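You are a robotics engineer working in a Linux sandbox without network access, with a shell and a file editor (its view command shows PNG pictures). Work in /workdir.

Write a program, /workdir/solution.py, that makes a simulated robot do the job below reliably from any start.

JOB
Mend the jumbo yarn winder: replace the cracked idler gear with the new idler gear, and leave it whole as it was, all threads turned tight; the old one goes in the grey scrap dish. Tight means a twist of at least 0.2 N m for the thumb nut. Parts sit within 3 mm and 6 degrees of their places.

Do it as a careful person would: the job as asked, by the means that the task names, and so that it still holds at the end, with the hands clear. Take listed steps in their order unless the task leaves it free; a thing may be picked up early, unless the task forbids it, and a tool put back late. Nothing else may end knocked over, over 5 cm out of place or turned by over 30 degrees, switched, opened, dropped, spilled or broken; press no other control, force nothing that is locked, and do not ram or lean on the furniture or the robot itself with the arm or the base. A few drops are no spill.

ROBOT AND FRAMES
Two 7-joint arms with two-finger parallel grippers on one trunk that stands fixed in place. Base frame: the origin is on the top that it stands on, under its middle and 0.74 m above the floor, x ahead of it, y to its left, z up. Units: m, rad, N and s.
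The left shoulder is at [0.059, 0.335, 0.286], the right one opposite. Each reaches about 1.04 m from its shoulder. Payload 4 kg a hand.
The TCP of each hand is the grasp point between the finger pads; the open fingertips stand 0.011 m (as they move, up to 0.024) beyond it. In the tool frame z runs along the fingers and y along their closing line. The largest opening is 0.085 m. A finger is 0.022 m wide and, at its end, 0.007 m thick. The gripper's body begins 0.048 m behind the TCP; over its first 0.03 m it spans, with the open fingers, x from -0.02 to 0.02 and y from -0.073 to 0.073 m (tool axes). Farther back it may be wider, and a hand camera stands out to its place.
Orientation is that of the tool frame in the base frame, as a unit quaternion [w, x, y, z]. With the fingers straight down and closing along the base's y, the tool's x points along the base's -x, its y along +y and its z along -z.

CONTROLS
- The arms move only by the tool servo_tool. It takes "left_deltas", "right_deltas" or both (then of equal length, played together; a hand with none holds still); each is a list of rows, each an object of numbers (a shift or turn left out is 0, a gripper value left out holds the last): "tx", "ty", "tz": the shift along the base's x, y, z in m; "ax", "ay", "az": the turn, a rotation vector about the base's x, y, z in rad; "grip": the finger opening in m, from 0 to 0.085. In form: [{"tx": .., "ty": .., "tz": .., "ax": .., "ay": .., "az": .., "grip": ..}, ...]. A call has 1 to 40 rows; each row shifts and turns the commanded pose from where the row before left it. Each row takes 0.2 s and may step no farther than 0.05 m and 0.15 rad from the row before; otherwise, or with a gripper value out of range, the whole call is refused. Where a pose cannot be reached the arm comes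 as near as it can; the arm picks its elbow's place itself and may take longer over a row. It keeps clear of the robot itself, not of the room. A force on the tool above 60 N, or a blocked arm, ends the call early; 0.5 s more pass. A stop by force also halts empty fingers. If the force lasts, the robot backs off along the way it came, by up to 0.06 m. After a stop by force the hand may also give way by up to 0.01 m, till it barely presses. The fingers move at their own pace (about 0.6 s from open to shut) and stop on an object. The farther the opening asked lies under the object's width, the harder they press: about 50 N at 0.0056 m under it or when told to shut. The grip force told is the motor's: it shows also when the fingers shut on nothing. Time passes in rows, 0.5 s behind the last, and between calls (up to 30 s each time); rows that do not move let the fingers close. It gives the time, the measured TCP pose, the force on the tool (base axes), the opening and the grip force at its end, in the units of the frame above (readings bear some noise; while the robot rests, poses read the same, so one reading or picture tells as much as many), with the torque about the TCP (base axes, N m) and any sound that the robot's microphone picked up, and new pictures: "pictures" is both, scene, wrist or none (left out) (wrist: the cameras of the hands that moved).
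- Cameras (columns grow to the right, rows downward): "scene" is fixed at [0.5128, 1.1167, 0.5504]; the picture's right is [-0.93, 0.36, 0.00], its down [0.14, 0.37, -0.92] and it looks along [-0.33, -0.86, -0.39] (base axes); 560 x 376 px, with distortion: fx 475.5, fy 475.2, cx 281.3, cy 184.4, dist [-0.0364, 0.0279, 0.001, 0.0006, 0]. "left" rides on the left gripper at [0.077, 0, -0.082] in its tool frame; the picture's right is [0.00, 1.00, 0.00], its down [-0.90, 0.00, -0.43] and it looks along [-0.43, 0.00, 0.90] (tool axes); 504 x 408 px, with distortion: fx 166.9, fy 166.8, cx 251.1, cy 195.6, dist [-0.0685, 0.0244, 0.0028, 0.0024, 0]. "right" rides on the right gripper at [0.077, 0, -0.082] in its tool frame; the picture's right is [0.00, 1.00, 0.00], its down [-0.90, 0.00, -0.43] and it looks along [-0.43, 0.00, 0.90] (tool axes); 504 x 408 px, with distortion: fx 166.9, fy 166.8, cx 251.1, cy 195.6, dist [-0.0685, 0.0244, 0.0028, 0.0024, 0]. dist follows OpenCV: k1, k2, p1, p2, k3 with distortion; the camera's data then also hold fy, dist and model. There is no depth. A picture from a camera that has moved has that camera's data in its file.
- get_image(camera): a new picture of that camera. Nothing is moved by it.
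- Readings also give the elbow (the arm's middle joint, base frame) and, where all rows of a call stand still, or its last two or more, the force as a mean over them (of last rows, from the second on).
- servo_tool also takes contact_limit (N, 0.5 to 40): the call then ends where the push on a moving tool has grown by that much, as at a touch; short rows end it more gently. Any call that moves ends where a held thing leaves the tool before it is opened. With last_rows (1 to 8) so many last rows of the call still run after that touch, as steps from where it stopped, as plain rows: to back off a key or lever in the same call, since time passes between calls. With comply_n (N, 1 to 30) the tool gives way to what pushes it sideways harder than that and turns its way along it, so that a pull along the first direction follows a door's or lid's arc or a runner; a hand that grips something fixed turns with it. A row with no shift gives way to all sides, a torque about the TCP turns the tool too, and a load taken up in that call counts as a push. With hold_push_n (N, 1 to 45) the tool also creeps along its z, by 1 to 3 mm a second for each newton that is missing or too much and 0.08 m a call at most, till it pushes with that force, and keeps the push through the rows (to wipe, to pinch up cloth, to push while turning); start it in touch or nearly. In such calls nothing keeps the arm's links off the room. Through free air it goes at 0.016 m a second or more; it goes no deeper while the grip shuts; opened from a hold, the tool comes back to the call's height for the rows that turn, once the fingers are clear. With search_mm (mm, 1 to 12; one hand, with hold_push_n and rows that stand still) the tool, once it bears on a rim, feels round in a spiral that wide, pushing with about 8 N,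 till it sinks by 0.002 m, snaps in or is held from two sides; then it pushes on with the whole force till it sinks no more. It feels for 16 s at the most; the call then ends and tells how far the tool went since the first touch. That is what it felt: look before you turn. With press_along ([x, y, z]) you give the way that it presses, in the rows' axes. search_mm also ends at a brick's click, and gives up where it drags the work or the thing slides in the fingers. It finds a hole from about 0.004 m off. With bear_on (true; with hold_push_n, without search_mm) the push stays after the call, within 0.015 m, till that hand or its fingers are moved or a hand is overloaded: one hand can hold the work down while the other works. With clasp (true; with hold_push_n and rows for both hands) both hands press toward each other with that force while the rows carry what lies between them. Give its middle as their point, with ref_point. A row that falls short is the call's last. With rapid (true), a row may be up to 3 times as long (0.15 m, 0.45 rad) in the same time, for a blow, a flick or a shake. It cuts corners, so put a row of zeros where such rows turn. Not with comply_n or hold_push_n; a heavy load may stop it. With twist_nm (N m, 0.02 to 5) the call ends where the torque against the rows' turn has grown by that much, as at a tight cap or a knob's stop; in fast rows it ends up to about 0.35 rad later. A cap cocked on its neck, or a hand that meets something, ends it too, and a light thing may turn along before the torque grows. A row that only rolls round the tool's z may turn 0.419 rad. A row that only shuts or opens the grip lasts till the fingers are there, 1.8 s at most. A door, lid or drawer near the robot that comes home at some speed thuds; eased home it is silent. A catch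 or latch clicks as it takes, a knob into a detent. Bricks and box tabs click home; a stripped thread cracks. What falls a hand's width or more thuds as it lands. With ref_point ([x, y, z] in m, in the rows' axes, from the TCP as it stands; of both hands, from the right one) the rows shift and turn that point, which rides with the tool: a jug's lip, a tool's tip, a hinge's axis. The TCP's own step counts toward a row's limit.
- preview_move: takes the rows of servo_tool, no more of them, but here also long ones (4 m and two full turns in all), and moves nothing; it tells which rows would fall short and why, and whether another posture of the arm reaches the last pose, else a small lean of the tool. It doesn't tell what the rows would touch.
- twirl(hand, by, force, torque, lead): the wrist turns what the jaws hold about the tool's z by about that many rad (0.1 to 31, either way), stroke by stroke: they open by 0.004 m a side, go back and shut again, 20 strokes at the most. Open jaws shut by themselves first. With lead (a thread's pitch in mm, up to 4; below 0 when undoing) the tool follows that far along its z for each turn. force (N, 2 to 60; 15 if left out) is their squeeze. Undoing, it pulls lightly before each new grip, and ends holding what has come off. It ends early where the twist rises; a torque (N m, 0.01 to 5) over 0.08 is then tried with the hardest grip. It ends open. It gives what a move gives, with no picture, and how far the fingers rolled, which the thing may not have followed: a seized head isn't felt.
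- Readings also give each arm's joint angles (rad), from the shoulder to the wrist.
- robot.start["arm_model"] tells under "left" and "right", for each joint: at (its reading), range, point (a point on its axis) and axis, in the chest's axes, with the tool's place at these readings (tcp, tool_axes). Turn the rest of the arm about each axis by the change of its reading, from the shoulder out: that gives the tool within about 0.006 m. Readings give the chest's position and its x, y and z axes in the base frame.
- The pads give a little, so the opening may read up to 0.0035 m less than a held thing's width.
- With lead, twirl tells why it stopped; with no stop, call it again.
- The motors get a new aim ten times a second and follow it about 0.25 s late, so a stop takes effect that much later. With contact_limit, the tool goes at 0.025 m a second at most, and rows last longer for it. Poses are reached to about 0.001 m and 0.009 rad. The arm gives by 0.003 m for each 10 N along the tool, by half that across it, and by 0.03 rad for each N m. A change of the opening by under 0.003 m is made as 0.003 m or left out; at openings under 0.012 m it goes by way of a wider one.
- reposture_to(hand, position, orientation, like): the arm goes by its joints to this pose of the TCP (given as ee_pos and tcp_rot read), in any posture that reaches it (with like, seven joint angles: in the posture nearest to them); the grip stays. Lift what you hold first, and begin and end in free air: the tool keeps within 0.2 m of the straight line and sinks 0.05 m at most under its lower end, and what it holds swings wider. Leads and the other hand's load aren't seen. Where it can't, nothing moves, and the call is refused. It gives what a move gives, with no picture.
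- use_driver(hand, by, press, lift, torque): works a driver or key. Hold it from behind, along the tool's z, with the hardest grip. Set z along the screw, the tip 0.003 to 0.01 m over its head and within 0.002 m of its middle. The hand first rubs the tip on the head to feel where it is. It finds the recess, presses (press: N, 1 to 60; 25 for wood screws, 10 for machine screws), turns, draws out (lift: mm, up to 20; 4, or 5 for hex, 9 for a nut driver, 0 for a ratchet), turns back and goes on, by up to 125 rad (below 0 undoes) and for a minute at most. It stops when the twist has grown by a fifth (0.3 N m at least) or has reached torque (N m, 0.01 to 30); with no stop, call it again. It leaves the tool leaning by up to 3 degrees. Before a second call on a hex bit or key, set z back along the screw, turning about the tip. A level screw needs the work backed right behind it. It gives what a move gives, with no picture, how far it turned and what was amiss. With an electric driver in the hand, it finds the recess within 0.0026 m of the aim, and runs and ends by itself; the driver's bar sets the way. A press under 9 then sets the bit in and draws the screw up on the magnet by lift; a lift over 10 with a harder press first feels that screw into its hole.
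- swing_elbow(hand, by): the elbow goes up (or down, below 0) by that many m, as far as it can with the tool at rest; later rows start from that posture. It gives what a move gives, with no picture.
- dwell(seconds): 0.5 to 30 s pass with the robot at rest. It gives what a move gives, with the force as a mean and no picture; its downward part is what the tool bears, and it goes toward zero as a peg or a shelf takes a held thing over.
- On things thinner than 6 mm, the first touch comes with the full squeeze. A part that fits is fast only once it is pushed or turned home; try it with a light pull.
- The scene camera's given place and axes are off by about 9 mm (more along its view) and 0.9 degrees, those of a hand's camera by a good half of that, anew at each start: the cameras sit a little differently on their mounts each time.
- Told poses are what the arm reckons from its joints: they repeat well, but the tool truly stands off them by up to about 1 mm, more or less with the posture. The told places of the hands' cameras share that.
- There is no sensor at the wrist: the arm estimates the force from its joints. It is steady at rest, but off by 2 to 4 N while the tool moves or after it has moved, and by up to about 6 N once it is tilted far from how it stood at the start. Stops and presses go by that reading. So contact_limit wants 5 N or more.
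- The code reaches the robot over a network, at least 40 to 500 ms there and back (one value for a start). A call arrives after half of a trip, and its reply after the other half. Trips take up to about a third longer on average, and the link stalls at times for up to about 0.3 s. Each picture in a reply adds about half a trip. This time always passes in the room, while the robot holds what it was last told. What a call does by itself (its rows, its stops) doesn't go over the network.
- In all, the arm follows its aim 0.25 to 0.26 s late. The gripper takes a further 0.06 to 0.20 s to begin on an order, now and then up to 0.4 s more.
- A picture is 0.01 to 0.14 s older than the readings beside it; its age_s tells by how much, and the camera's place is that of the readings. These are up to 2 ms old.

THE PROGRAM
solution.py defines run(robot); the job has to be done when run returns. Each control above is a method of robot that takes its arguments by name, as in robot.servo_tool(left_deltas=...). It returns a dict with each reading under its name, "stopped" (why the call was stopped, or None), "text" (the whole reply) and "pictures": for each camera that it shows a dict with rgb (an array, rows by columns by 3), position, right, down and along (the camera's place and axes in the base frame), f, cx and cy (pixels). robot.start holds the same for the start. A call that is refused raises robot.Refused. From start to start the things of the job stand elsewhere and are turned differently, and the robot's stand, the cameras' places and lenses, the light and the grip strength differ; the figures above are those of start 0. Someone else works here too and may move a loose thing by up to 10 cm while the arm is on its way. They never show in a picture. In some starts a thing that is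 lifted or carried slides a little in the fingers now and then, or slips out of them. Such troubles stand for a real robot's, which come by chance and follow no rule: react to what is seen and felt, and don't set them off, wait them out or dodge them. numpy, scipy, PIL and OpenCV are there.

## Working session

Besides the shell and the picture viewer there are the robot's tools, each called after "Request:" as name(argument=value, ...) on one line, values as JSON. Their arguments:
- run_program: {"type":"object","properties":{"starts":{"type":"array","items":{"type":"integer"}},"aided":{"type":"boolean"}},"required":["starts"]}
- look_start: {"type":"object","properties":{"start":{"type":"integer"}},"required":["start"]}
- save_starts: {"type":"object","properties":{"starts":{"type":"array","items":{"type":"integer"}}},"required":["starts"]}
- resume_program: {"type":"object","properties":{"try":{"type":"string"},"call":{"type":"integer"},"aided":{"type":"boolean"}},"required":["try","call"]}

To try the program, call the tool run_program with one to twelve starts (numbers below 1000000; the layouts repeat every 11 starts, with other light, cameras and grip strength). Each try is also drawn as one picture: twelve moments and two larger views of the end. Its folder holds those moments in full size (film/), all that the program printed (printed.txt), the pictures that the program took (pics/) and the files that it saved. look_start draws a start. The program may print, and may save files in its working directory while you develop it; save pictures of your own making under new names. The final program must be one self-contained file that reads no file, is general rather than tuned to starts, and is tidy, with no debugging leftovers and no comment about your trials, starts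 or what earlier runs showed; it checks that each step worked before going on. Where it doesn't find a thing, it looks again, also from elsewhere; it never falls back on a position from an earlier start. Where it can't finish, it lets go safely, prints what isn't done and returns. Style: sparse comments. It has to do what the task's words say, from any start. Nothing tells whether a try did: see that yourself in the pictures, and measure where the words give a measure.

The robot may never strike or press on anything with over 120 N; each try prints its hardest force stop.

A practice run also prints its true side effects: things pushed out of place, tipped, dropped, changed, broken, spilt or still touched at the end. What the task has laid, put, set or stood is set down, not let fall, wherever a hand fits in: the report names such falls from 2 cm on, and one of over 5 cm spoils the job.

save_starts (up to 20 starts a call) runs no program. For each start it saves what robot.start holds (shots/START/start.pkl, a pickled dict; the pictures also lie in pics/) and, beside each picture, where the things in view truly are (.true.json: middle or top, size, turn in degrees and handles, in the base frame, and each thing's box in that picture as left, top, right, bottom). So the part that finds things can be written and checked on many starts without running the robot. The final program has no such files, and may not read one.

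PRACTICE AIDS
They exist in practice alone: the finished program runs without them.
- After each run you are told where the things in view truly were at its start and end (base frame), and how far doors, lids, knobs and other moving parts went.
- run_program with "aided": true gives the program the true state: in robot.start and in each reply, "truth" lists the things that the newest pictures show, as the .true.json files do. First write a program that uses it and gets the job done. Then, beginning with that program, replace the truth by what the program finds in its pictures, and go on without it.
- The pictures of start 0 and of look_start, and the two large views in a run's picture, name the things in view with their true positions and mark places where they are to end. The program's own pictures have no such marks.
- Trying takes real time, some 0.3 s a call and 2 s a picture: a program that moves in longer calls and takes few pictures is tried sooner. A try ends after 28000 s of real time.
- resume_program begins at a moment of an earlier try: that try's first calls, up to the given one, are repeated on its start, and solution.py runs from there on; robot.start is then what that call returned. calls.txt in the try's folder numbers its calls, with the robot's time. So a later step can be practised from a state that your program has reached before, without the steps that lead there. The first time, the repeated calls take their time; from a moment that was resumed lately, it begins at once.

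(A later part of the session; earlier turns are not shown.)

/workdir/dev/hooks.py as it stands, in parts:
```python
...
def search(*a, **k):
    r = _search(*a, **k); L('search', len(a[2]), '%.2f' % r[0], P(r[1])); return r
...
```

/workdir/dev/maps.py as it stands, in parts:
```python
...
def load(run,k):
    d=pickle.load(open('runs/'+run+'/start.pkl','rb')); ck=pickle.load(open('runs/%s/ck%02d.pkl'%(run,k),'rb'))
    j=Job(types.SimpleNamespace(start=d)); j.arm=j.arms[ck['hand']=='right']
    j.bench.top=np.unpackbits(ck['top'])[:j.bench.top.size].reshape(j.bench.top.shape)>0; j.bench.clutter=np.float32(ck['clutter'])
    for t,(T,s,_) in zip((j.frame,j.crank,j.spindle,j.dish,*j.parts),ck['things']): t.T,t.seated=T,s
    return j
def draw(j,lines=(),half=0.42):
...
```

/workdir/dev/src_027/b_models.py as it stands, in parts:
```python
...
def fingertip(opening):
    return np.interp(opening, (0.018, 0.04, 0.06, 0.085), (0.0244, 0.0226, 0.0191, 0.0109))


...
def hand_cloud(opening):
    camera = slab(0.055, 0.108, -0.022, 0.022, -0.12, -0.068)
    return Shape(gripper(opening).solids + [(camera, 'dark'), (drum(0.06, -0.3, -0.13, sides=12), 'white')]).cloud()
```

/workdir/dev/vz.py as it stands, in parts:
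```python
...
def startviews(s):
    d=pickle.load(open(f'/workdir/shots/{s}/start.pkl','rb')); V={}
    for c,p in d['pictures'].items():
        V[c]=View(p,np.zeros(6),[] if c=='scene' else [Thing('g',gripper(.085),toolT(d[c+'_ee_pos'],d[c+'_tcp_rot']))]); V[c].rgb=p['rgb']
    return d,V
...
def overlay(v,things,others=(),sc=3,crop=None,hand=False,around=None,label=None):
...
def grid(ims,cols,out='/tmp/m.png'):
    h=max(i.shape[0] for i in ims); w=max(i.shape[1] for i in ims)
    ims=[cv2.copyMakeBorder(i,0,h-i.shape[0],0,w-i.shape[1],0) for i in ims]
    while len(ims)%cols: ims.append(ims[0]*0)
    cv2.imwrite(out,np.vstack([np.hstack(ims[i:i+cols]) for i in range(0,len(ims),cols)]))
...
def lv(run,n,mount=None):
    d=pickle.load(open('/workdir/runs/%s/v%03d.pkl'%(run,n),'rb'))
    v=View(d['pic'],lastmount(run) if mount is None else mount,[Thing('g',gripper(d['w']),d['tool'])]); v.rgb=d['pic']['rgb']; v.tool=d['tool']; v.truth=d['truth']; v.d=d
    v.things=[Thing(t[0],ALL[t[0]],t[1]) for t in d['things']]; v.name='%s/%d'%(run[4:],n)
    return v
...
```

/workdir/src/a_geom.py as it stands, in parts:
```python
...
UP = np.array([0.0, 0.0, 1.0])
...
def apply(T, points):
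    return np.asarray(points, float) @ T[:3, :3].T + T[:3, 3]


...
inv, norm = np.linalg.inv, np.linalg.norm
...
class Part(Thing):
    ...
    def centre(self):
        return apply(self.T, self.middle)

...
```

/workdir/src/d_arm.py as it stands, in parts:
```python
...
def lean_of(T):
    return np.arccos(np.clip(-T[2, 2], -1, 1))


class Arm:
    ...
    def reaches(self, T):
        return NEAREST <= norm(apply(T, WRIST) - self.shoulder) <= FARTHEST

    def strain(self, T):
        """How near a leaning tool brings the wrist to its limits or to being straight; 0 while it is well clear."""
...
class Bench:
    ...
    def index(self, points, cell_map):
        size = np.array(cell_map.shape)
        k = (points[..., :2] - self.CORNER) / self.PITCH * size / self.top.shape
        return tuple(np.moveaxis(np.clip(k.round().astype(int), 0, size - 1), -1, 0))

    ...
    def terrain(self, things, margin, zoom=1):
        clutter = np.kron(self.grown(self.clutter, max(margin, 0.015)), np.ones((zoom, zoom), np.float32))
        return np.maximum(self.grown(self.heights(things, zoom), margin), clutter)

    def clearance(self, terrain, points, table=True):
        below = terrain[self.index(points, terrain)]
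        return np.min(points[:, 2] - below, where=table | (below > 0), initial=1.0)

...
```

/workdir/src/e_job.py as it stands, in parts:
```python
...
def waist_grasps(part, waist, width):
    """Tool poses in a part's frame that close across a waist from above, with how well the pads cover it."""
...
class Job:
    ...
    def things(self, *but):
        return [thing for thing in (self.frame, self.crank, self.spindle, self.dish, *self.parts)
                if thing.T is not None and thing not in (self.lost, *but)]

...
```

```bash
cd /workdir && dev/py dev/rec2.py runs/029_start114 runs/029_start117 runs/029_start120 runs/029_start122; cat dev/vz.py; ls runs/029_start114 | head -30; tail -30 runs/029_start114/log.txt | cut -c1-220
```

```text
== 029_start114 
  c145 DROP gear bridge z90.6 | c147!! park Anew() | found 0.28 [0.3161 0.894 0.0232] t74 err[ 68. 370.5 -15.8] true-t24 | c198!! plan_rescue Hemmed('the hand does not get at the gear bridge') | make_way gear bridge  | c228!! pick Hemmed('the hand does not get at the cracked gear')
== 029_start117 
  c144 DROP gear bridge z90.9 | c146!! park Anew() | found 0.74 [0.5371 0.2376 0.0261] t16 err[0.1 0.4 0.9] true-t16 | plan L6 P15 W30 >3 | 
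  c194 DROP cracked gear z60.4 | c196!! scrap Anew() | found 0.92 [0.3105 0.134 0.0209] t125 err[-0.4 0.2 -0.7] true-t123 | c213!! plan_rescue Hemmed('the hand does not get at the cracked gear') | make_way cracked gear  | 
  c221 DROP thumb nut z51.8 | c223!! park Anew() | found 1.01 [0.3609 0.1334 0.0084] t7 err[-0. -0.8 -0. ] true-t0 | c240!! plan_rescue Hemmed('the hand does not get at the cracked gear') | make_way cracked gear  | c254!! plan_rescue Hemmed('the hand does not get at the cracked gear') | make_way cracked gear  | c254!! make_way Hemmed('the hand does not get at the cracked gear')
== 029_start120 
  c21 DROP winding head z91.6 | c23!! park Anew() | found 0.91 [0.2176 0.2657 0.0397] t100 err[-0.7 -0.2 0.2] true-t99 | plan L45 P55 W32 >0 | slid | c79!! confirm Anew() | found 0.80 [0.5324 0.4042 0.0431] t23 err[ 2.9 -10.1 -3.2] true-t0 | plan L20 P5 W29 >0 | c135!! confirm Anew() | found 0.94 [0.3492 0.1308 0.0389] t99 err[ 0.6 1.1 -0.4] true-t99 | plan L40 P59 W32 >3 | c154!! confirm Anew() | found 0.97 [0.3015 0.2126 0.04 ] t103 err[ 0.2 0.7 -0.2] true-t101 | c171!! plan_rescue Hemmed('the hand does not get at the winding head') | make_way winding head  | c171!! make_way Hemmed('the hand does not get at the winding head')
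== 029_start122 
  c21 DROP winding head z90.7 | c23!! park Anew() | found 0.91 [ 0.4317 -0.425 0.0435] t45 err[-0.4 -1.1 -0.9] true-t44 | plan L25 P20 W29 >0 | slid | 
  c196 DROP cracked gear z89.8 | c198!! scrap Anew() | found 0.70 [ 0.2641 -0.3876 0.0487] t137 err[-1.8 -0.3 0.2] true-t136 | plan L22 P158 W58 >105 | plan L51 P172 W58 >170 | c229!! pick Failed('the cracked gear does not come off') | slid | c236!! park Anew()
import pickle,sys,time,glob,os
sys.path.insert(0,'/workdir/dev')
for f in sorted(glob.glob('/workdir/src/[a-z]_*.py')): exec(compile(open(f).read(),f,'exec'))
def toolT(p,q): return pose(p,Rotation.from_quat(np.roll(q,-1)).as_rotvec())
def startviews(s):
    d=pickle.load(open(f'/workdir/shots/{s}/start.pkl','rb')); V={}
    for c,p in d['pictures'].items():
        V[c]=View(p,np.zeros(6),[] if c=='scene' else [Thing('g',gripper(.085),toolT(d[c+'_ee_pos'],d[c+'_tcp_rot']))]); V[c].rgb=p['rgb']
    return d,V
def loadv(f,mount):
    d=pickle.load(open('/workdir/runs/'+f+'.pkl','rb')); T=np.eye(4); T[:3,:3]=d['R']; T[:3,3]=d['p']
    v=View(d['pic'],mount,[Thing('g',gripper(d['w']),T)]); v.rgb=d['pic']['rgb']; v.tool=T; v.name=f; v.truth=d['truth']; return v
def overlay(v,things,others=(),sc=3,crop=None,hand=False,around=None,label=None):
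    im=cv2.resize(v.rgb[:,:,::-1],None,fx=sc,fy=sc,interpolation=cv2.INTER_CUBIC)
    def dot(uv,c):
        for p in uv:
            if np.abs(p).max()<2000: cv2.circle(im,tuple(np.round(((p+.5)*sc-.5)*16).astype(int).tolist()),14,c,-1,cv2.LINE_AA,4)
    for t in things:
        P,n,_=v.outline(t.shape,t.T,[o for o in list(things)+list(others) if o is not t])
        if len(P): dot(v.project(apply(t.T,P)),(255,0,255))
    for b in v.blockers if hand else []:
        P,_,_=b.shape.silhouette(apply(inv(b.T),v.camera()[:3,3]),.002); dot(v.project(apply(b.T,P)),(255,255,0))
    if around:
        c=v.project(apply(things[0].T,things[0].shape.corners.mean(0))); c=np.clip(c,around,v.size-around).astype(int); crop=(c[0]-around,c[1]-around,c[0]+around,c[1]+around)
    if crop: im=im[int(crop[1]*sc):int(crop[3]*sc),int(crop[0]*sc):int(crop[2]*sc)].copy()
    if label: cv2.putText(im,label,(3,13),0,.45,(0,255,255),1)
    return im
def grid(ims,cols,out='/tmp/m.png'):
    h=max(i.shape[0] for i in ims); w=max(i.shape[1] for i in ims)
    ims=[cv2.copyMakeBorder(i,0,h-i.shape[0],0,w-i.shape[1],0) for i in ims]
    while len(ims)%cols: ims.append(ims[0]*0)
    cv2.imwrite(out,np.vstack([np.hstack(ims[i:i+cols]) for i in range(0,len(ims),cols)]))
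PARTS={p.name:p for p in (winding_head(),thumb_nut(flat()),gear_bridge(),idler_gear('cracked gear','yellow'),idler_gear('new gear','green'))}
OLD_GEAR,NEW_GEAR=PARTS['cracked gear'].shape,PARTS['new gear'].shape
NAMES={'cracked gear':'cracked idler gear','new gear':'idler gear'}
ALL={'frame':FRAME,'crank':CRANK,'spindle':SPINDLE,'scrap dish':DISH,'winding head':HEAD,'thumb nut':NUT,'gear bridge':BRIDGE,'cracked gear':OLD_GEAR,'new gear':NEW_GEAR}
def lastmount(run):
    return pickle.load(open(sorted(glob.glob('/workdir/runs/%s/v*.pkl'%run))[-1],'rb'))['mount']
def lv(run,n,mount=None):
    d=pickle.load(open('/workdir/runs/%s/v%03d.pkl'%(run,n),'rb'))
    v=View(d['pic'],lastmount(run) if mount is None else mount,[Thing('g',gripper(d['w']),d['tool'])]); v.rgb=d['pic']['rgb']; v.tool=d['tool']; v.truth=d['truth']; v.d=d
    v.things=[Thing(t[0],ALL[t[0]],t[1]) for t in d['things']]; v.name='%s/%d'%(run[4:],n)
    return v
def true_of(v,name,near):
    c=[x for x in v.truth if x['name']==name and 'centre' in x]
    return min(c,key=lambda x:norm(np.array(x['centre'])-near)) if c else None
calls.txt
ck00.pkl
ck01.pkl
ck02.pkl
ck03.pkl
ck04.pkl
ck05.pkl
ck06.pkl
ck07.pkl
film
film.png
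log.txt
pics
printed.txt
solution.py
start.pkl
v000.pkl
v001.pkl
v002.pkl
v003.pkl
v004.pkl
v005.pkl
v006.pkl
v007.pkl
v008.pkl
v009.pkl
v010.pkl
v011.pkl
v012.pkl
v013.pkl
 579.4 c221         . servo 1  (219.1 536.3 101.5 y-90.6 t0.2) w37.5 g0 F [-3.0, -1.4, 2.3] Tz 0.05 q [-1.09, 0.29, -0.21, 2.37, 0.13, 0.49, 2.36] ez0.69 
 579.4 c221         > ease (219.4 536.7 62.0 y-90.4 t0.0) 
 581.6 c222           . servo 10 {'contact_limit': 8} (220.3 537.6 78.2 y-90.6 t0.2) w38.1 g1 F [-2.2, -0.4, 1.3] Tz -0.14 q [-1.07, 0.37, -0.18, 2.4, 0.17, 0.38, 2.32] ez0.68 stopped in row 8 (left hand): the force on t
 581.6 c222         < ease 0.01623 
 583.6 c223         . servo 7  (219.1 536.7 143.2 y-90.6 t0.2) w37.5 g0 F [-1.7, 0.7, -1.1] Tz -0.16 q [-1.14, 0.18, -0.25, 2.31, 0.07, 0.67, 2.42] ez0.70 
 583.6 c223         > plan_grasp cracked gear [(219.9 536.7 62.0 y-90.2 t0.0),(219.7 536.7 62.0 y-91.0 t0.0),(219.7 536.7 62.0 y-91.1 t0.0),(219.6 536.7 62.0 y-91.1 t0.0),(219.5 536.7 62.0 y-90.8 t0.0)] 
 583.6 c223         < plan_grasp [(0.0 0.0 41.0 y180.0 t0.0),0.0236] 
 583.6 c223         > gets_to (219.4 536.7 127.0 y-90.4 t0.0) 0.0376 
 585.2 c224           . servo 5  (219.8 535.6 126.4 y-90.2 t0.1) w37.5 g0 F [-2.4, -1.7, 2.2] Tz 0.11 q [-1.12, 0.22, -0.24, 2.34, 0.1, 0.59, 2.38] ez0.70 
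 585.2 c224         < gets_to True 
 585.2 c224         > confirm cracked gear 
 585.2 c225           look 51 (219.7 535.9 126.5 y-90.2 t0.1)
 585.2 c225           > is_there cracked gear [v51] 
 585.2 c225             fit cracked gear [v51] (219.4 536.7 21.0 y89.6 t0.0) -> (219.4 536.7 21.0 y89.1 t0.0) share 0.65 TRUE d=[1.4 0.1 1. ] y90 t0 
 585.2 c225           < is_there True 
 586.3 c226         . servo 1  (219.1 537.1 102.1 y-90.6 t0.2) w37.5 g0 F [-1.1, -1.1, 2.2] Tz 0.1 q [-1.1, 0.29, -0.22, 2.38, 0.14, 0.48, 2.35] ez0.69 
 586.3 c226         > ease (219.4 536.7 62.0 y-90.9 t0.0) 
 588.7 c227           . servo 11 {'contact_limit': 8} (220.2 538.1 78.3 y-90.6 t0.6) w38.1 g1 F [-1.4, -1.3, 4.0] Tz -0.18 q [-1.07, 0.36, -0.19, 2.41, 0.18, 0.37, 2.31] ez0.68 stopped in row 9 (left hand): the force on 
 588.7 c227         < ease 0.01634 
 590.7 c228         . servo 7  (219.6 536.8 143.4 y-90.8 t0.2) w37.5 g0 F [-1.5, -1.4, -0.4] Tz -0.15 q [-1.16, 0.18, -0.27, 2.31, 0.07, 0.66, 2.42] ez0.70 
 590.7 c228         !! pick Hemmed('the hand does not get at the cracked gear')
 590.7 c228       !! put_aside Hemmed('the hand does not get at the cracked gear')
 590.7 c228     !! make_way Hemmed('the hand does not get at the cracked gear')
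 590.7 c228   !! attempt Hemmed('the hand does not get at the cracked gear')
 590.7 c228 > withdraw 
 592.0 c229   . servo 1  (219.6 536.8 143.2 y-90.8 t0.2) w40.9 g0 F [-1.5, -1.3, -0.4] Tz -0.14 q [-1.16, 0.18, -0.27, 2.31, 0.07, 0.66, 2.42] ez0.70 
 592.0 c229   > rise 0.31 
 594.2 c230     . servo 8  (219.3 537.3 309.9 y-90.7 t0.3) w40.9 g0 F [-1.5, 0.1, -0.8] Tz -0.11 q [-1.17, -0.1, -0.22, 1.94, -0.02, 1.3, 2.54] ez0.70 
 594.2 c230 end NoneType: None
```

```bash
cd /workdir && grep -n -E "any_pose|locate|look [0-9]|DROP|Hemmed" runs/029_start114/log.txt | sed -n 30,75p | cut -c1-230; grep -n "# step" runs/029_start114/log.txt runs/029_start117/log.txt runs/029_start120/log.txt | cut -c1-100
```

```text
408: 366.5 c156       # any_pose gear bridge [v22,v23,v24,v25] [0.1071 0.8357 0.07  ] 0.56 [0.0807 0.8772 0.0312] tilt 80 TRUE d=[-166.9  349.7   -7.6] y108 t24
409: 366.5 c156       # any_pose gear bridge [v22,v23,v24,v25] [0.2871 0.8357 0.085 ] 0.43 [0.2582 0.8691 0.0414] tilt 82 TRUE d=[  8.1 342.3   2.5] y108 t24
410: 366.5 c156       # any_pose gear bridge [v22,v23,v24,v25] [0.2271 0.4857 0.01  ] 0.69 [0.2502 0.5178 0.0434] tilt 25 TRUE d=[-0.4 -0.5 -1.6] y108 t24
411: 366.5 c156       # any_pose gear bridge [v22,v23,v24,v25] [0.1071 0.7157 0.01  ] -1.29 [0.115  0.7042 0.0231] tilt 75 TRUE d=[-126.3  174.   -26.8] y108 t24
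412: 366.5 c156       # any_pose gear bridge [v22,v23,v24,v25] [0.2171 0.7257 0.01  ] -1.91 [ 2.497e-01  7.086e-01 -6.000e-04] tilt 70 TRUE d=[ -3.7 184.3 -41.4] y108 t24
413: 366.5 c156       # any_pose gear bridge [v22,v23,v24,v25] [0.2371 0.5357 0.05  ] 0.69 [0.2502 0.5178 0.0435] tilt 25 TRUE d=[-0.4 -0.5 -1.6] y108 t24
419: 398.4 c158           look 26 (217.4 519.2 182.3 y178.3 t0.1)
425: 402.6 c160           look 27 (250.5 550.5 181.8 y89.4 t0.2)
431: 407.1 c162           look 28 (283.1 516.4 182.2 y-2.4 t0.2)
437: 411.3 c164           look 29 (249.7 485.4 182.3 y-91.3 t0.1)
440: 411.3 c164       # any_pose gear bridge [v26,v27,v28,v29] [0.2502 0.5178 0.0435] 0.66 [0.2502 0.518  0.0448] tilt 25 TRUE d=[-0.5 -0.3 -0.3] y108 t24
446: 420.1 c166           look 30 (249.6 485.4 182.3 y-91.2 t0.1)
452: 424.3 c168           look 31 (283.0 516.5 182.6 y-2.2 t0.0)
458: 428.7 c170           look 32 (249.9 550.4 182.0 y89.1 t0.3)
464: 432.9 c172           look 33 (217.0 518.0 182.1 y178.1 t0.2)
467: 432.9 c172       # any_pose gear bridge [v30,v31,v32,v33] [0.2502 0.5178 0.0434] 0.66 [0.2503 0.5182 0.0449] tilt 25 TRUE d=[-0.4 -0.1 -0.2] y108 t24
473: 443.8 c174           look 34 (383.6 535.5 250.3 y166.3 t0.1)
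479: 448.0 c176           look 35 (347.1 538.3 250.4 y80.5 t0.2)
485: 452.6 c178           look 36 (429.0 534.7 250.4 y-17.2 t0.1)
491: 456.8 c180           look 37 (386.7 532.4 250.1 y-103.4 t0.2)
494: 456.8 c180       # any_pose gear bridge [v34,v35,v36,v37] [0.3271 0.8357 0.085 ] 0.56 [0.3121 0.8598 0.0358] tilt 60 TRUE d=[ 62.2 329.6  -4.2] y108 t24
495: 456.8 c180       # any_pose gear bridge [v34,v35,v36,v37] [0.0871 0.7757 0.1   ] -0.42 [0.1179 0.8059 0.0636] tilt 38 TRUE d=[-134.8  285.3   12.2] y108 t24
496: 456.8 c180       # any_pose gear bridge [v34,v35,v36,v37] [0.0871 0.8357 0.055 ] 0.58 [0.0834 0.8443 0.0319] tilt 38 TRUE d=[-163.8  324.8  -20.4] y108 t24
497: 456.8 c180       # any_pose gear bridge [v34,v35,v36,v37] [0.2071 0.4857 0.01  ] 0.20 [0.2156 0.4841 0.0365] tilt 83 TRUE d=[-28.8 -38.8 -17.5] y108 t24
498: 456.8 c180       # any_pose gear bridge [v34,v35,v36,v37] [0.0871 0.5857 0.01  ] -0.48 [0.1235 0.5706 0.0292] tilt 27 TRUE d=[-130.5   38.7  -16.8] y108 t24
499: 456.8 c180       # any_pose gear bridge [v34,v35,v36,v37] [0.3871 0.5357 0.05  ] 0.52 [0.3843 0.5113 0.0297] tilt 89 TRUE d=[136.1 -14.8  -8.9] y108 t24
505: 491.6 c182           look 38 (104.1 820.1 171.3 y-47.9 t0.1)
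514: 502.9 c186           look 39 (107.3 865.8 170.1 y41.4 t0.4)
520: 507.3 c188           look 40 (61.4 868.4 170.6 y132.7 t0.1)
526: 511.5 c190           look 41 (59.3 823.3 170.2 y-138.8 t0.2)
529: 511.5 c190       # any_pose gear bridge [v38,v39,v40,v41] [0.0834 0.8443 0.0319] 0.15 [0.093  0.8758 0.0568] tilt 89 TRUE d=[-160.2  351.6   16.2] y108 t24
535: 523.8 c192           look 42 (281.8 849.4 174.2 y-161.1 t0.1)
541: 528.0 c194           look 43 (300.7 891.0 173.9 y109.8 t0.1)
547: 532.5 c196           look 44 (342.8 870.3 174.6 y18.0 t0.1)
553: 536.7 c198           look 45 (321.9 828.7 175.0 y-70.9 t0.3)
556: 536.7 c198       # any_pose gear bridge [v42,v43,v44,v45] [0.3121 0.8598 0.0358] 0.28 [0.3161 0.894  0.0232] tilt 74 TRUE d=[ 68.  370.5 -15.8] y108 t24
557: 536.7 c198     < locate [v26,v27,v28,v29] 
564: 536.7 c198           !! plan_rescue Hemmed('the hand does not get at the gear bridge')
565: 536.7 c198         !! plan_grasp Hemmed('the hand does not get at the gear bridge')
566: 536.7 c198       !! pick Hemmed('the hand does not get at the gear bridge')
567: 536.7 c198     !! put_aside Hemmed('the hand does not get at the gear bridge')
577: 550.7 c200           look 46 (220.1 535.8 126.7 y-90.5 t0.2)
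592: 557.6 c205           look 47 (219.5 536.1 125.8 y-90.9 t0.2)
607: 564.5 c210           look 48 (219.8 536.7 127.1 y-91.2 t0.2)
622: 571.3 c215           look 49 (219.3 537.0 127.5 y-91.2 t0.2)
637: 578.2 c220           look 50 (219.5 536.9 126.1 y-91.2 t0.3)
runs/029_start114/log.txt:2:   0.0 c0   # step 0 call 0
runs/029_start114/log.txt:78:  42.1 c13   # step 1 call 13
runs/029_start114/log.txt:130:  68.4 c27   # step 2 call 27
runs/029_start114/log.txt:170:  84.9 c35   # step 3 call 35
runs/029_start114/log.txt:255: 207.5 c86   # step 4 call 86
runs/029_start114/log.txt:339: 326.5 c136   # step 5 call 136
runs/029_start114/log.txt:376: 349.6 c147   # step 6 call 147
runs/029_start114/log.txt:559: 536.7 c198   # step 7 call 198
runs/029_start117/log.txt:2:   0.0 c0   # step 0 call 0
runs/029_start117/log.txt:77:  45.5 c13   # step 1 call 13
runs/029_start117/log.txt:129:  71.0 c27   # step 2 call 27
runs/029_start117/log.txt:169:  88.9 c35   # step 3 call 35
runs/029_start117/log.txt:254: 217.6 c86   # step 4 call 86
runs/029_start117/log.txt:338: 340.9 c136   # step 5 call 136
runs/029_start117/log.txt:374: 358.3 c146   # step 6 call 146
runs/029_start117/log.txt:468: 445.6 c171   # step 7 call 171
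runs/029_start117/log.txt:524: 488.0 c186   # step 8 call 186
runs/029_start117/log.txt:557: 506.8 c196   # step 9 call 196
runs/029_start117/log.txt:624: 560.6 c213   # step 10 call 213
runs/029_start117/log.txt:670: 586.9 c223   # step 11 call 223
runs/029_start117/log.txt:740: 634.9 c240   # step 12 call 240
runs/029_start117/log.txt:801: 663.9 c254   # step 13 call 254
runs/029_start120/log.txt:2:   0.0 c0   # step 0 call 0
runs/029_start120/log.txt:77:  44.5 c13   # step 1 call 13
runs/029_start120/log.txt:113:  61.4 c23   # step 2 call 23
runs/029_start120/log.txt:262: 192.0 c64   # step 3 call 64
runs/029_start120/log.txt:323: 229.5 c79   # step 4 call 79
runs/029_start120/log.txt:471: 336.8 c120   # step 5 call 120
runs/029_start120/log.txt:535: 367.6 c135   # step 6 call 135
runs/029_start120/log.txt:602: 423.8 c152   # step 7 call 152
runs/029_start120/log.txt:623: 439.8 c154   # step 8 call 154
runs/029_start120/log.txt:689: 490.6 c171   # step 9 call 171
```

```bash
cd /workdir && cat > /tmp/a.py <<'E'
from maps import *
ims=[]
for run,n0,name,k,idx in (('029_start114',26,'gear bridge',7,3),('029_start117',None,'cracked gear',10,4)):
    j=load(run,k); part=j.parts[idx]
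    if n0 is None:
        import re
        l=[l for l in open('runs/%s/log.txt'%run) if '< locate' in l][1]; n0=int(re.search(r'v(\d+)',l)[1])
    for n in range(n0,n0+4):
        v=lv(run,n); ims.append(overlay(v,[part],v.things,around=90,sc=2,label=v.name))
    
grid(ims,4)
grid([draw(load('029_start114',7),half=0.35),draw(load('029_start117',10),half=0.35),draw(load('029_start120',9),half=0.35)],3,'/tmp/m2.png')
E
dev/py /tmp/a.py
```

```text
(no output)
```

View /tmp/m.png

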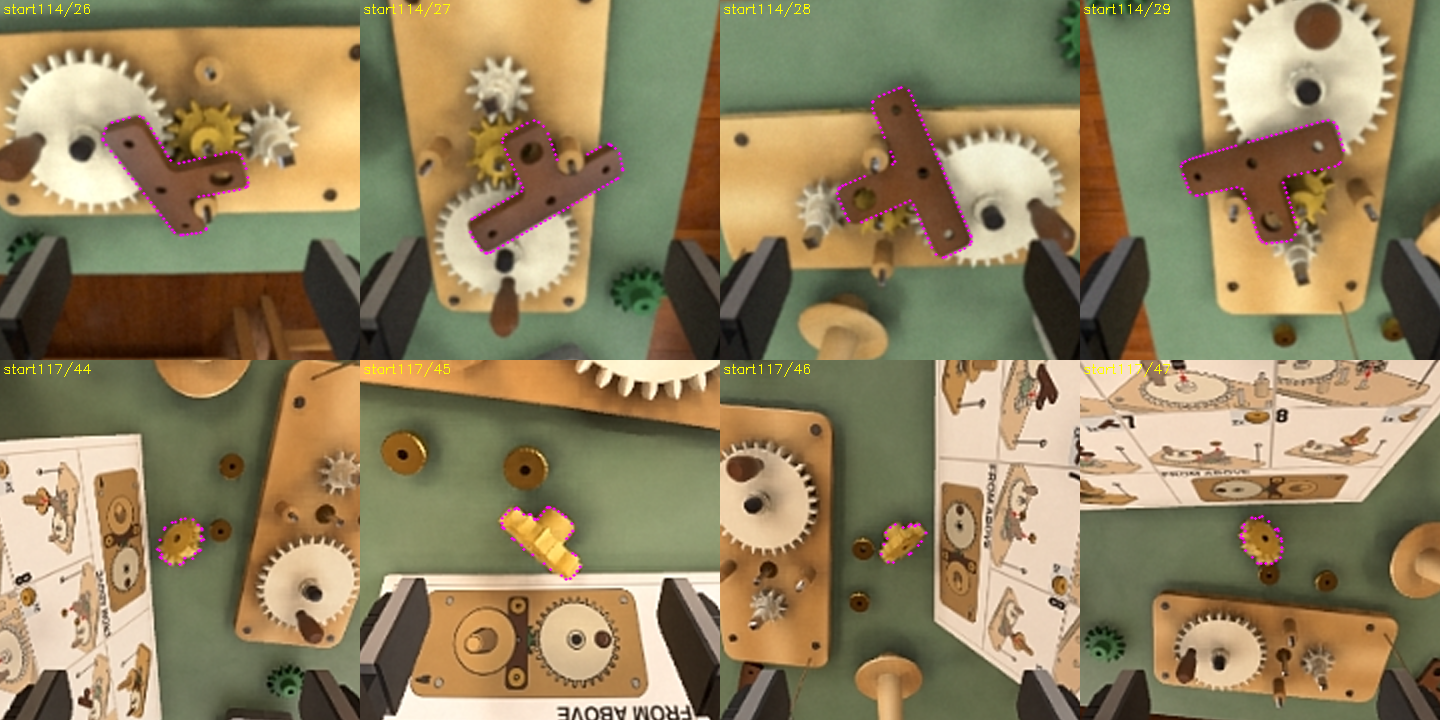

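View /tmp/m2.png

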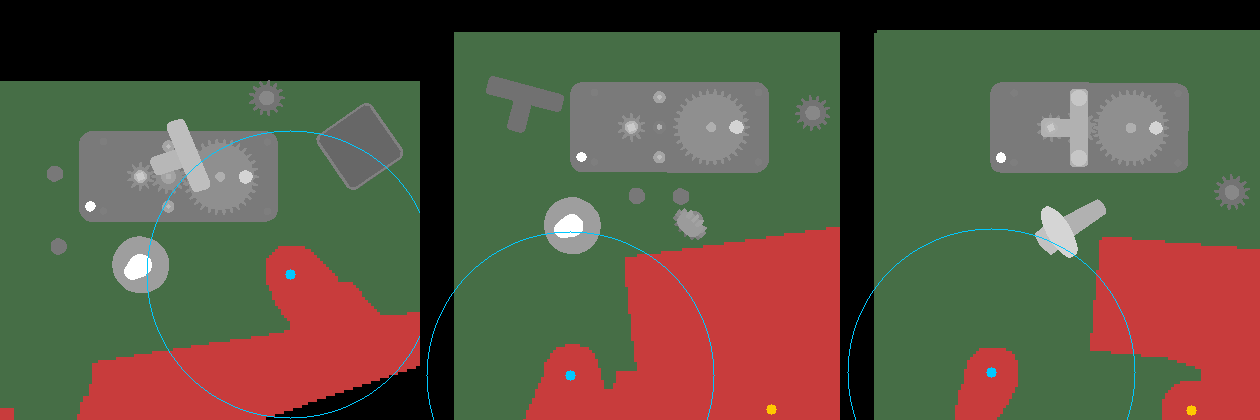

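```bash
cd /workdir && cat > /tmp/a.py <<'E'
import json,glob
for s in range(11):
    names={}
    for f in glob.glob('shots/%d/**/*.true.json'%s,recursive=True):
        d=json.load(open(f)); d=d if isinstance(d,list) else d.get('things',d)
        for x in d:
            names[x['name']]=(x.get('centre') or x.get('top'),x.get('size'))
    print(s,{k:v for k,v in names.items() if not any(w in k for w in ('gear','nut','winding','crank','winder','dish'))})
E
dev/py /tmp/a.py | cut -c1-600; cat > /tmp/b.py <<'E'
from vz import *
ims=[]
for s in (0,1,3,5,2,4):
    d,V=startviews(s); ims.append(V['scene'].rgb[:,:,::-1].copy())
grid(ims,3)
E
dev/py /tmp/b.py
```

```text
0 {'axle cap': ([0.22, 0.45, 0.051], [0.016, 0.016, 0.015])}
1 {'axle cap': ([0.198, -0.368, 0.051], [0.016, 0.016, 0.015])}
2 {'axle cap': ([0.22, 0.45, 0.051], [0.016, 0.016, 0.015]), 'folded orange t-shirt': ([0.204, -0.143, 0.052], [0.189, 0.229, 0.021])}
3 {'axle cap': ([0.47, 0.1, 0.051], [0.016, 0.016, 0.015])}
4 {'axle cap': ([0.22, 0.45, 0.051], [0.016, 0.016, 0.015]), 'folded orange t-shirt': ([0.204, -0.143, 0.052], [0.189, 0.229, 0.021])}
5 {'axle cap': ([0.47, 0.1, 0.051], [0.016, 0.016, 0.015])}
6 {'axle cap': ([0.22, 0.45, 0.051], [0.016, 0.016, 0.015]), 'folded orange t-shirt': ([0.204, -0.143, 0.052], [0.189, 0.229, 0.021])}
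7 {'axle cap': ([0.47, 0.1, 0.051], [0.016, 0.016, 0.015])}
8 {'axle cap': ([0.22, 0.45, 0.051], [0.016, 0.016, 0.015]), 'folded orange t-shirt': ([0.204, -0.143, 0.052], [0.189, 0.229, 0.021])}
9 {'axle cap': ([0.22, 0.45, 0.051], [0.016, 0.016, 0.015]), 'folded orange t-shirt': ([0.202, -0.15, 0.031], [0.189, 0.229, 0.021])}
10 {'axle cap': ([0.47, 0.1, 0.051], [0.016, 0.016, 0.015])}
```

View /tmp/m.png

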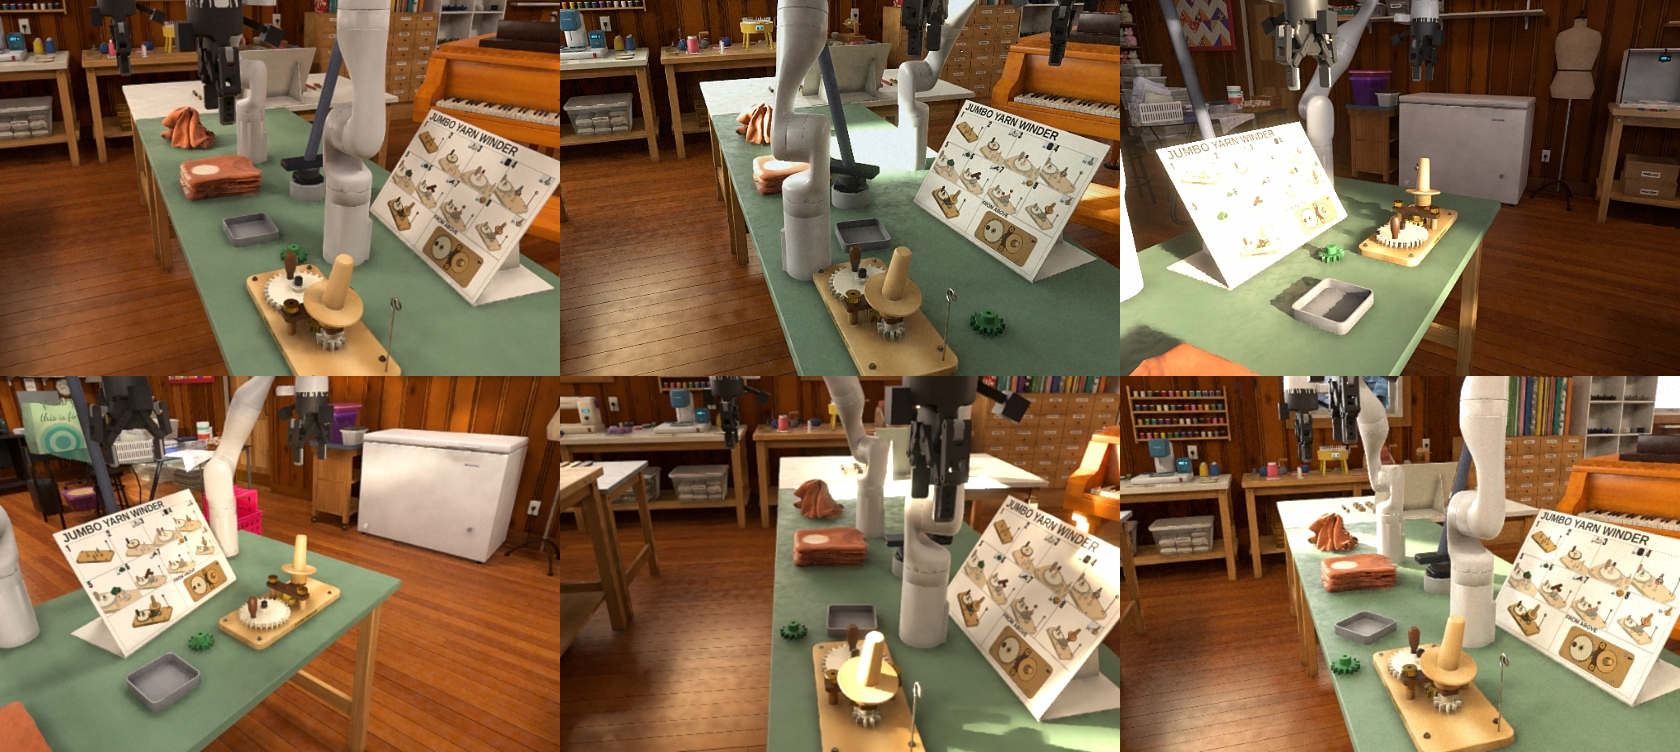

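```bash
cd /workdir && cat > /tmp/a.py <<'E'
from maps import *
for run,k,idx in (('029_start114',7,3),('029_start117',10,4),('029_start117',13,4),('029_start120',9,0)):
    j=load(run,k); part=j.parts[idx]
    print(run,part.name,part.centre().round(3),'axis',part.T[:3,2].round(2),'from shoulder',norm((part.centre()-j.arm.shoulder)[:2]).round(3))
    terr={'all':j.bench.terrain(j.things(),0.0025,zoom=4)}
    terr['noself']=j.bench.terrain(j.things(part),0.0025,zoom=4)
    cl=j.bench.clutter.copy(); j.bench.clutter[:]=0; terr['noclutter']=j.bench.terrain(j.things(),0.0025,zoom=4); j.bench.clutter=cl
    rows=[]
    for waist,width in part.waists:
        body=hand_cloud(width+0.014)+(fingertip(width)-fingertip(width+0.014))*UP
        for G,cover in waist_grasps(part,waist,width):
            tool=part.T@G
            if cover>0.15:
                rows.append((width,np.degrees(lean_of(tool)),j.arm.reaches(tool),j.arm.strain(tool),*[j.bench.clearance(t,apply(tool,body)) for t in terr.values()]))
    r=np.array(rows,float)
    print(' n',len(r),'reach',r[:,2].sum(),'clear',[(n,int((r[:,4+i]>0.0008).sum()),int(((r[:,4+i]>0.0008)&(r[:,2]>0)).sum())) for i,n in enumerate(terr)], 'best clearance in reach',r[r[:,2]>0,4:].max(0).round(4))
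    c=cl; ii=[j.bench.index(part.centre()+np.array([-d,0,0]),c) for d in np.arange(0,0.15,0.01)]; print(' clutter',[round(float(c[i]),2) for i in ii])
E
dev/py /tmp/a.py
```

```text
029_start114 gear bridge [0.25  0.518 0.045] axis [ 0.41 -0.1   0.91] from shoulder 0.268
 n 3242 reach 2262.0 clear [('all', 0, 0), ('noself', 94, 74), ('noclutter', 0, 0)] best clearance in reach [-0.0017  0.0109 -0.0017]
 clutter [0.0, 0.0, 0.0, 0.0, 0.0, 0.0, 0.0, 0.0, 0.0, 0.0, 0.0, 0.0, 0.0, 0.0, 0.0]
029_start117 cracked gear [0.311 0.134 0.021] axis [ 0.61 -0.55 -0.57] from shoulder 0.323
 n 14312 reach 8022.0 clear [('all', 0, 0), ('noself', 3, 3), ('noclutter', 1759, 933)] best clearance in reach [-0.0006  0.0012  0.0213]
 clutter [0.0, 0.0, 0.0, 0.0, 0.0, 0.18, 0.2, 0.16, 0.22, 0.24, 0.28, 0.28, 0.28, 0.28, 0.28]
029_start117 cracked gear [0.311 0.134 0.021] axis [ 0.61 -0.55 -0.57] from shoulder 0.323
 n 14312 reach 8022.0 clear [('all', 0, 0), ('noself', 101, 101), ('noclutter', 2119, 1225)] best clearance in reach [-0.0006  0.0107  0.022 ]
 clutter [0.0, 0.0, 0.0, 0.0, 0.0, 0.06, 0.2, 0.16, 0.22, 0.24, 0.28, 0.28, 0.28, 0.28, 0.28]
029_start120 winding head [0.301 0.213 0.04 ] axis [ 0.61 -0.76 -0.22] from shoulder 0.266
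 n 14808 reach 8428.0 clear [('all', 0, 0), ('noself', 3681, 2074), ('noclutter', 683, 683)] best clearance in reach [-0.004   0.0472  0.0216]
 clutter [0.0, 0.0, 0.0, 0.0, 0.0, 0.0, 0.0, 0.0, 0.0, 0.0, 0.0, 0.0, 0.0, 0.0, 0.0]
```

```bash
cd /workdir && grep -n -B14 -A3 "does not come off" runs/029_start122/log.txt | head -24 | cut -c1-330; cat dev/tight.py; dev/py dev/tight.py runs/029_start11[23568] | cut -c1-250; grep -h -m2 "twirl" runs/029_start112/log.txt | cut -c1-600; grep -n "any_pose thumb" runs/029_start116/log.txt | cut -c1-220 | head -20
```

```text
649- 576.3 c224           fit cracked gear [v45] (264.0 -394.2 56.0 y47.2 t43.1) -> (264.1 -396.6 56.0 y49.9 t43.1) share 0.78 TRUE d=[-1.4 -0.3  0.2] y58 t129 
650- 576.3 c224         < is_there True 
651- 577.4 c225       . servo 1  (262.9 -396.5 105.2 y-74.3 t50.7) w71.7 g0 F [1.1, 2.7, 0.2] Tz 0.07 q [-0.79, 0.74, 0.18, 2.09, -0.51, 1.23, 0.17] ez0.60 
652- 577.4 c225       > ease (262.5 -397.0 65.1 y-74.6 t50.8) 
653- 580.2 c226         . servo 11 {'contact_limit': 8} (262.7 -396.5 65.4 y-74.3 t50.5) w71.7 g0 F [-0.1, 1.0, -0.7] Tz -0.03 q [-0.8, 0.84, 0.17, 2.08, -0.54, 1.14, 0.22] ez0.57 
654- 580.2 c226       < ease 0.0006505 
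655- 585.9 c227       . servo 1  (268.6 -397.9 68.5 y-74.9 t50.4) w56.4 g37 F [12.9, 0.3, 6.8] Tz -0.47 q [-0.79, 0.83, 0.17, 2.08, -0.55, 1.15, 0.2] ez0.57 
656- 585.9 c227       > take_hold cracked gear (7.1 0.0 5.9 y-111.5 t7.9) 
657- 585.9 c228         look 46 (268.5 -397.5 68.2 y-74.8 t50.2)
658- 585.9 c228         # OFF cracked gear held [-5.5  1.  -3.2] tool [0.2 5.5 3.3] tilt 126 believed 137 v46
659- 585.9 c228         fit cracked gear [v46] (270.0 -397.2 59.1 y49.2 t42.5) -> (270.0 -396.6 59.9 y51.1 t42.6) share 0.48 TRUE d=[ 5.5 -0.3  4. ] y59 t126 
660- 585.9 c228       > ease (268.6 -397.9 111.5 y-74.9 t50.4) 0.003 20 
661- 587.7 c229         . servo 15 {'contact_limit': 20} (269.4 -397.7 69.7 y-75.1 t50.3) w55.1 g37 F [1.3, 1.6, -0.3] Tz -0.3 q [-0.76, 0.83, 0.18, 2.06, -0.54, 1.17, 0.15] ez0.57 stopped in row 4 (right hand): the force on the tool changed by as much as was asked; the commanded pose now lies on the row's line, as far along as 
662- 587.7 c229       < ease 0.04181 
663: 587.7 c229       !! pick Failed('the cracked gear does not come off')
664: 587.7 c229     !! put_aside Failed('the cracked gear does not come off')
665: 587.7 c229   !! attempt Failed('the cracked gear does not come off')
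666- 587.7 c229 > withdraw 
667- 587.7 c229   > park 
668- 587.7 c229     > free_spot cracked gear (-0.8 1.4 30.0 y47.4 t10.0) 0.03009 
import sys,re
for d in sys.argv[1:]:
    ls=[l for l in open(d+'/log.txt') if re.search(r'c\d+ +\. ',l)]; o=[]
    for i,l in enumerate(ls):
        if '. twirl' in l:
            tz=lambda l:float(re.search(r'Tz (\S+)',l)[1])
            o.append('%s%.1f g%s %.2f'%('H' if 'twist' in l else '-',float(re.search(r'rolled: ([\d.]+)',l)[1]),re.search(r' g(\d+)',ls[i+3])[1],tz(ls[i+3])-tz(ls[i+4])))
    if o: print(d[5:],o)
029_start112 ['H2.8 g39 0.22', 'H2.6 g39 0.37']
029_start113 ['H6.3 g37 0.23', 'H2.5 g38 0.24']
029_start115 ['H2.6 g46 0.38', 'H4.1 g46 0.15', 'H0.0 g46 0.22']
029_start116 ['H2.6 g42 0.15', 'H2.6 g42 0.31']
029_start118 ['H6.7 g45 0.19', 'H2.5 g45 0.29']
 795.2 c324     . twirl 0 {'by': 10, 'lead': 1.0, 'torque': 0.3} (170.0 536.6 88.9 y22.4 t0.2) w40.5 g0 F [2.8, 0.4, -2.5] Tz 0.16 q [-1.48, 0.32, -0.47, 2.46, 0.37, 0.41, 0.3] ez0.69 fingers rolled: 2.81 | strokes: 3 | stopped: the twist at the wrist rose to the torque asked for
 824.6 c332     . twirl 0 {'by': 10, 'lead': 1.0, 'torque': 0.3} (270.2 536.6 88.2 y5.3 t0.3) w39.6 g0 F [0.1, 1.5, -3.1] Tz 0.04 q [-1.25, 0.45, -0.61, 2.28, 0.51, 0.55, 0.15] ez0.67 fingers rolled: 2.566 | strokes: 3 | stopped: the twist at the wrist rose to the torque asked for
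353: 340.8 c141       # any_pose thumb nut [v18,v19,v20,v21] [0.0828 0.635  0.01  ] 0.98 [0.0815 0.6325 0.0086] tilt 156 TRUE d=[-20.2 -21.7 -60.1] y-120 t0
354: 340.8 c141       # any_pose thumb nut [v18,v19,v20,v21] [-0.0452  0.643   0.01  ] 0.49 [-0.0466  0.64    0.0109] tilt 162 TRUE d=[-148.6  -14.3  -57.8] y-120 t0
355: 340.8 c141       # any_pose thumb nut [v18,v19,v20,v21] [-0.1572  0.671   0.085 ] -1.23 [-0.1681  0.6748  0.0712] tilt 130 TRUE d=[-270.4   20.9    2.5] y-120 t0
356: 340.8 c141       # any_pose thumb nut [v18,v19,v20,v21] [-0.1612  0.807   0.1   ] -1.92 [-0.1668  0.8076  0.1031] tilt 121 TRUE d=[-268.6  154.    34.4] y-120 t0
357: 340.8 c141       # any_pose thumb nut [v18,v19,v20,v21] [0.2308 0.723  0.01  ] 1.04 [0.229 0.726 0.012] tilt 167 TRUE d=[-0.2  0.7  4.4] y126 t0
358: 340.8 c141       # any_pose thumb nut [v18,v19,v20,v21] [-0.1132  0.659   0.025 ] 0.10 [-0.0966  0.6547  0.0209] tilt 118 TRUE d=[-198.9    0.3  -48. ] y-120 t0
359: 340.8 c141       # any_pose thumb nut [v18,v19,v20,v21] [0.1028 0.655  0.05  ] -0.15 [0.0949 0.6411 0.0455] tilt 131 TRUE d=[ -7.2 -13.3 -23.3] y-120 t0
386: 373.0 c149       # any_pose thumb nut [v22,v23,v24,v25] [0.229 0.726 0.012] 0.96 [0.2286 0.7254 0.0139] tilt 172 TRUE d=[-0.5  0.1  6.3] y126 t0
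473: 428.4 c171       # any_pose thumb nut [v29,v30,v31,v32] [0.301  0.7473 0.01  ] 1.01 [0.302  0.7479 0.012 ] tilt 85 TRUE d=[73.4 22.8  3.8] y126 t0
474: 428.4 c171       # any_pose thumb nut [v29,v30,v31,v32] [0.081  0.6353 0.01  ] 0.88 [0.0789 0.6321 0.0052] tilt 160 TRUE d=[-23.3 -22.  -63.4] y-120 t0
475: 428.4 c171       # any_pose thumb nut [v29,v30,v31,v32] [0.005  0.6113 0.055 ] -0.15 [-0.0049  0.6083  0.0487] tilt 129 TRUE d=[-107.3  -46.   -20.1] y-120 t0
476: 428.4 c171       # any_pose thumb nut [v29,v30,v31,v32] [0.005  0.6433 0.055 ] -0.38 [-0.0086  0.6571  0.0408] tilt 127 TRUE d=[-110.9    2.8  -28. ] y-120 t0
477: 428.4 c171       # any_pose thumb nut [v29,v30,v31,v32] [0.005  0.5073 0.07  ] -0.73 [0.0056 0.5096 0.0757] tilt 106 TRUE d=[ -96.1 -144.8    6.9] y-120 t0
478: 428.4 c171       # any_pose thumb nut [v29,v30,v31,v32] [0.005  0.8473 0.085 ] -1.22 [-0.0079  0.8426  0.0746] tilt 115 TRUE d=[-110.1  188.9    5.9] y-120 t0
479: 428.4 c171       # any_pose thumb nut [v29,v30,v31,v32] [0.305  0.7553 0.05  ] 1.00 [0.3021 0.7476 0.0142] tilt 86 TRUE d=[73.6 22.7  6.1] y126 t0
506: 459.4 c179       # any_pose thumb nut [v33,v34,v35,v36] [0.302  0.7479 0.012 ] 0.95 [0.3026 0.7477 0.014 ] tilt 90 TRUE d=[74.  22.5  5.8] y126 t0
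593: 514.9 c202       # any_pose thumb nut [v40,v41,v42,v43] [0.2753 0.7847 0.01  ] 1.07 [0.2754 0.7847 0.0128] tilt 169 TRUE d=[46.2 59.6  5.2] y126 t0
594: 514.9 c202       # any_pose thumb nut [v40,v41,v42,v43] [-0.0247  0.6447  0.025 ] 0.57 [-0.0412  0.6432  0.0105] tilt 66 TRUE d=[-142.9  -10.8  -58.8] y-120 t0
595: 514.9 c202       # any_pose thumb nut [v40,v41,v42,v43] [0.0833 0.6367 0.01  ] 1.05 [0.0796 0.6319 0.0065] tilt 174 TRUE d=[-22.6 -22.2 -62.1] y-120 t0
596: 514.9 c202       # any_pose thumb nut [v40,v41,v42,v43] [-0.0247  0.5167  0.07  ] -0.64 [-0.0321  0.5296  0.0579] tilt 35 TRUE d=[-134.2 -124.4  -11.5] y-120 t0
```

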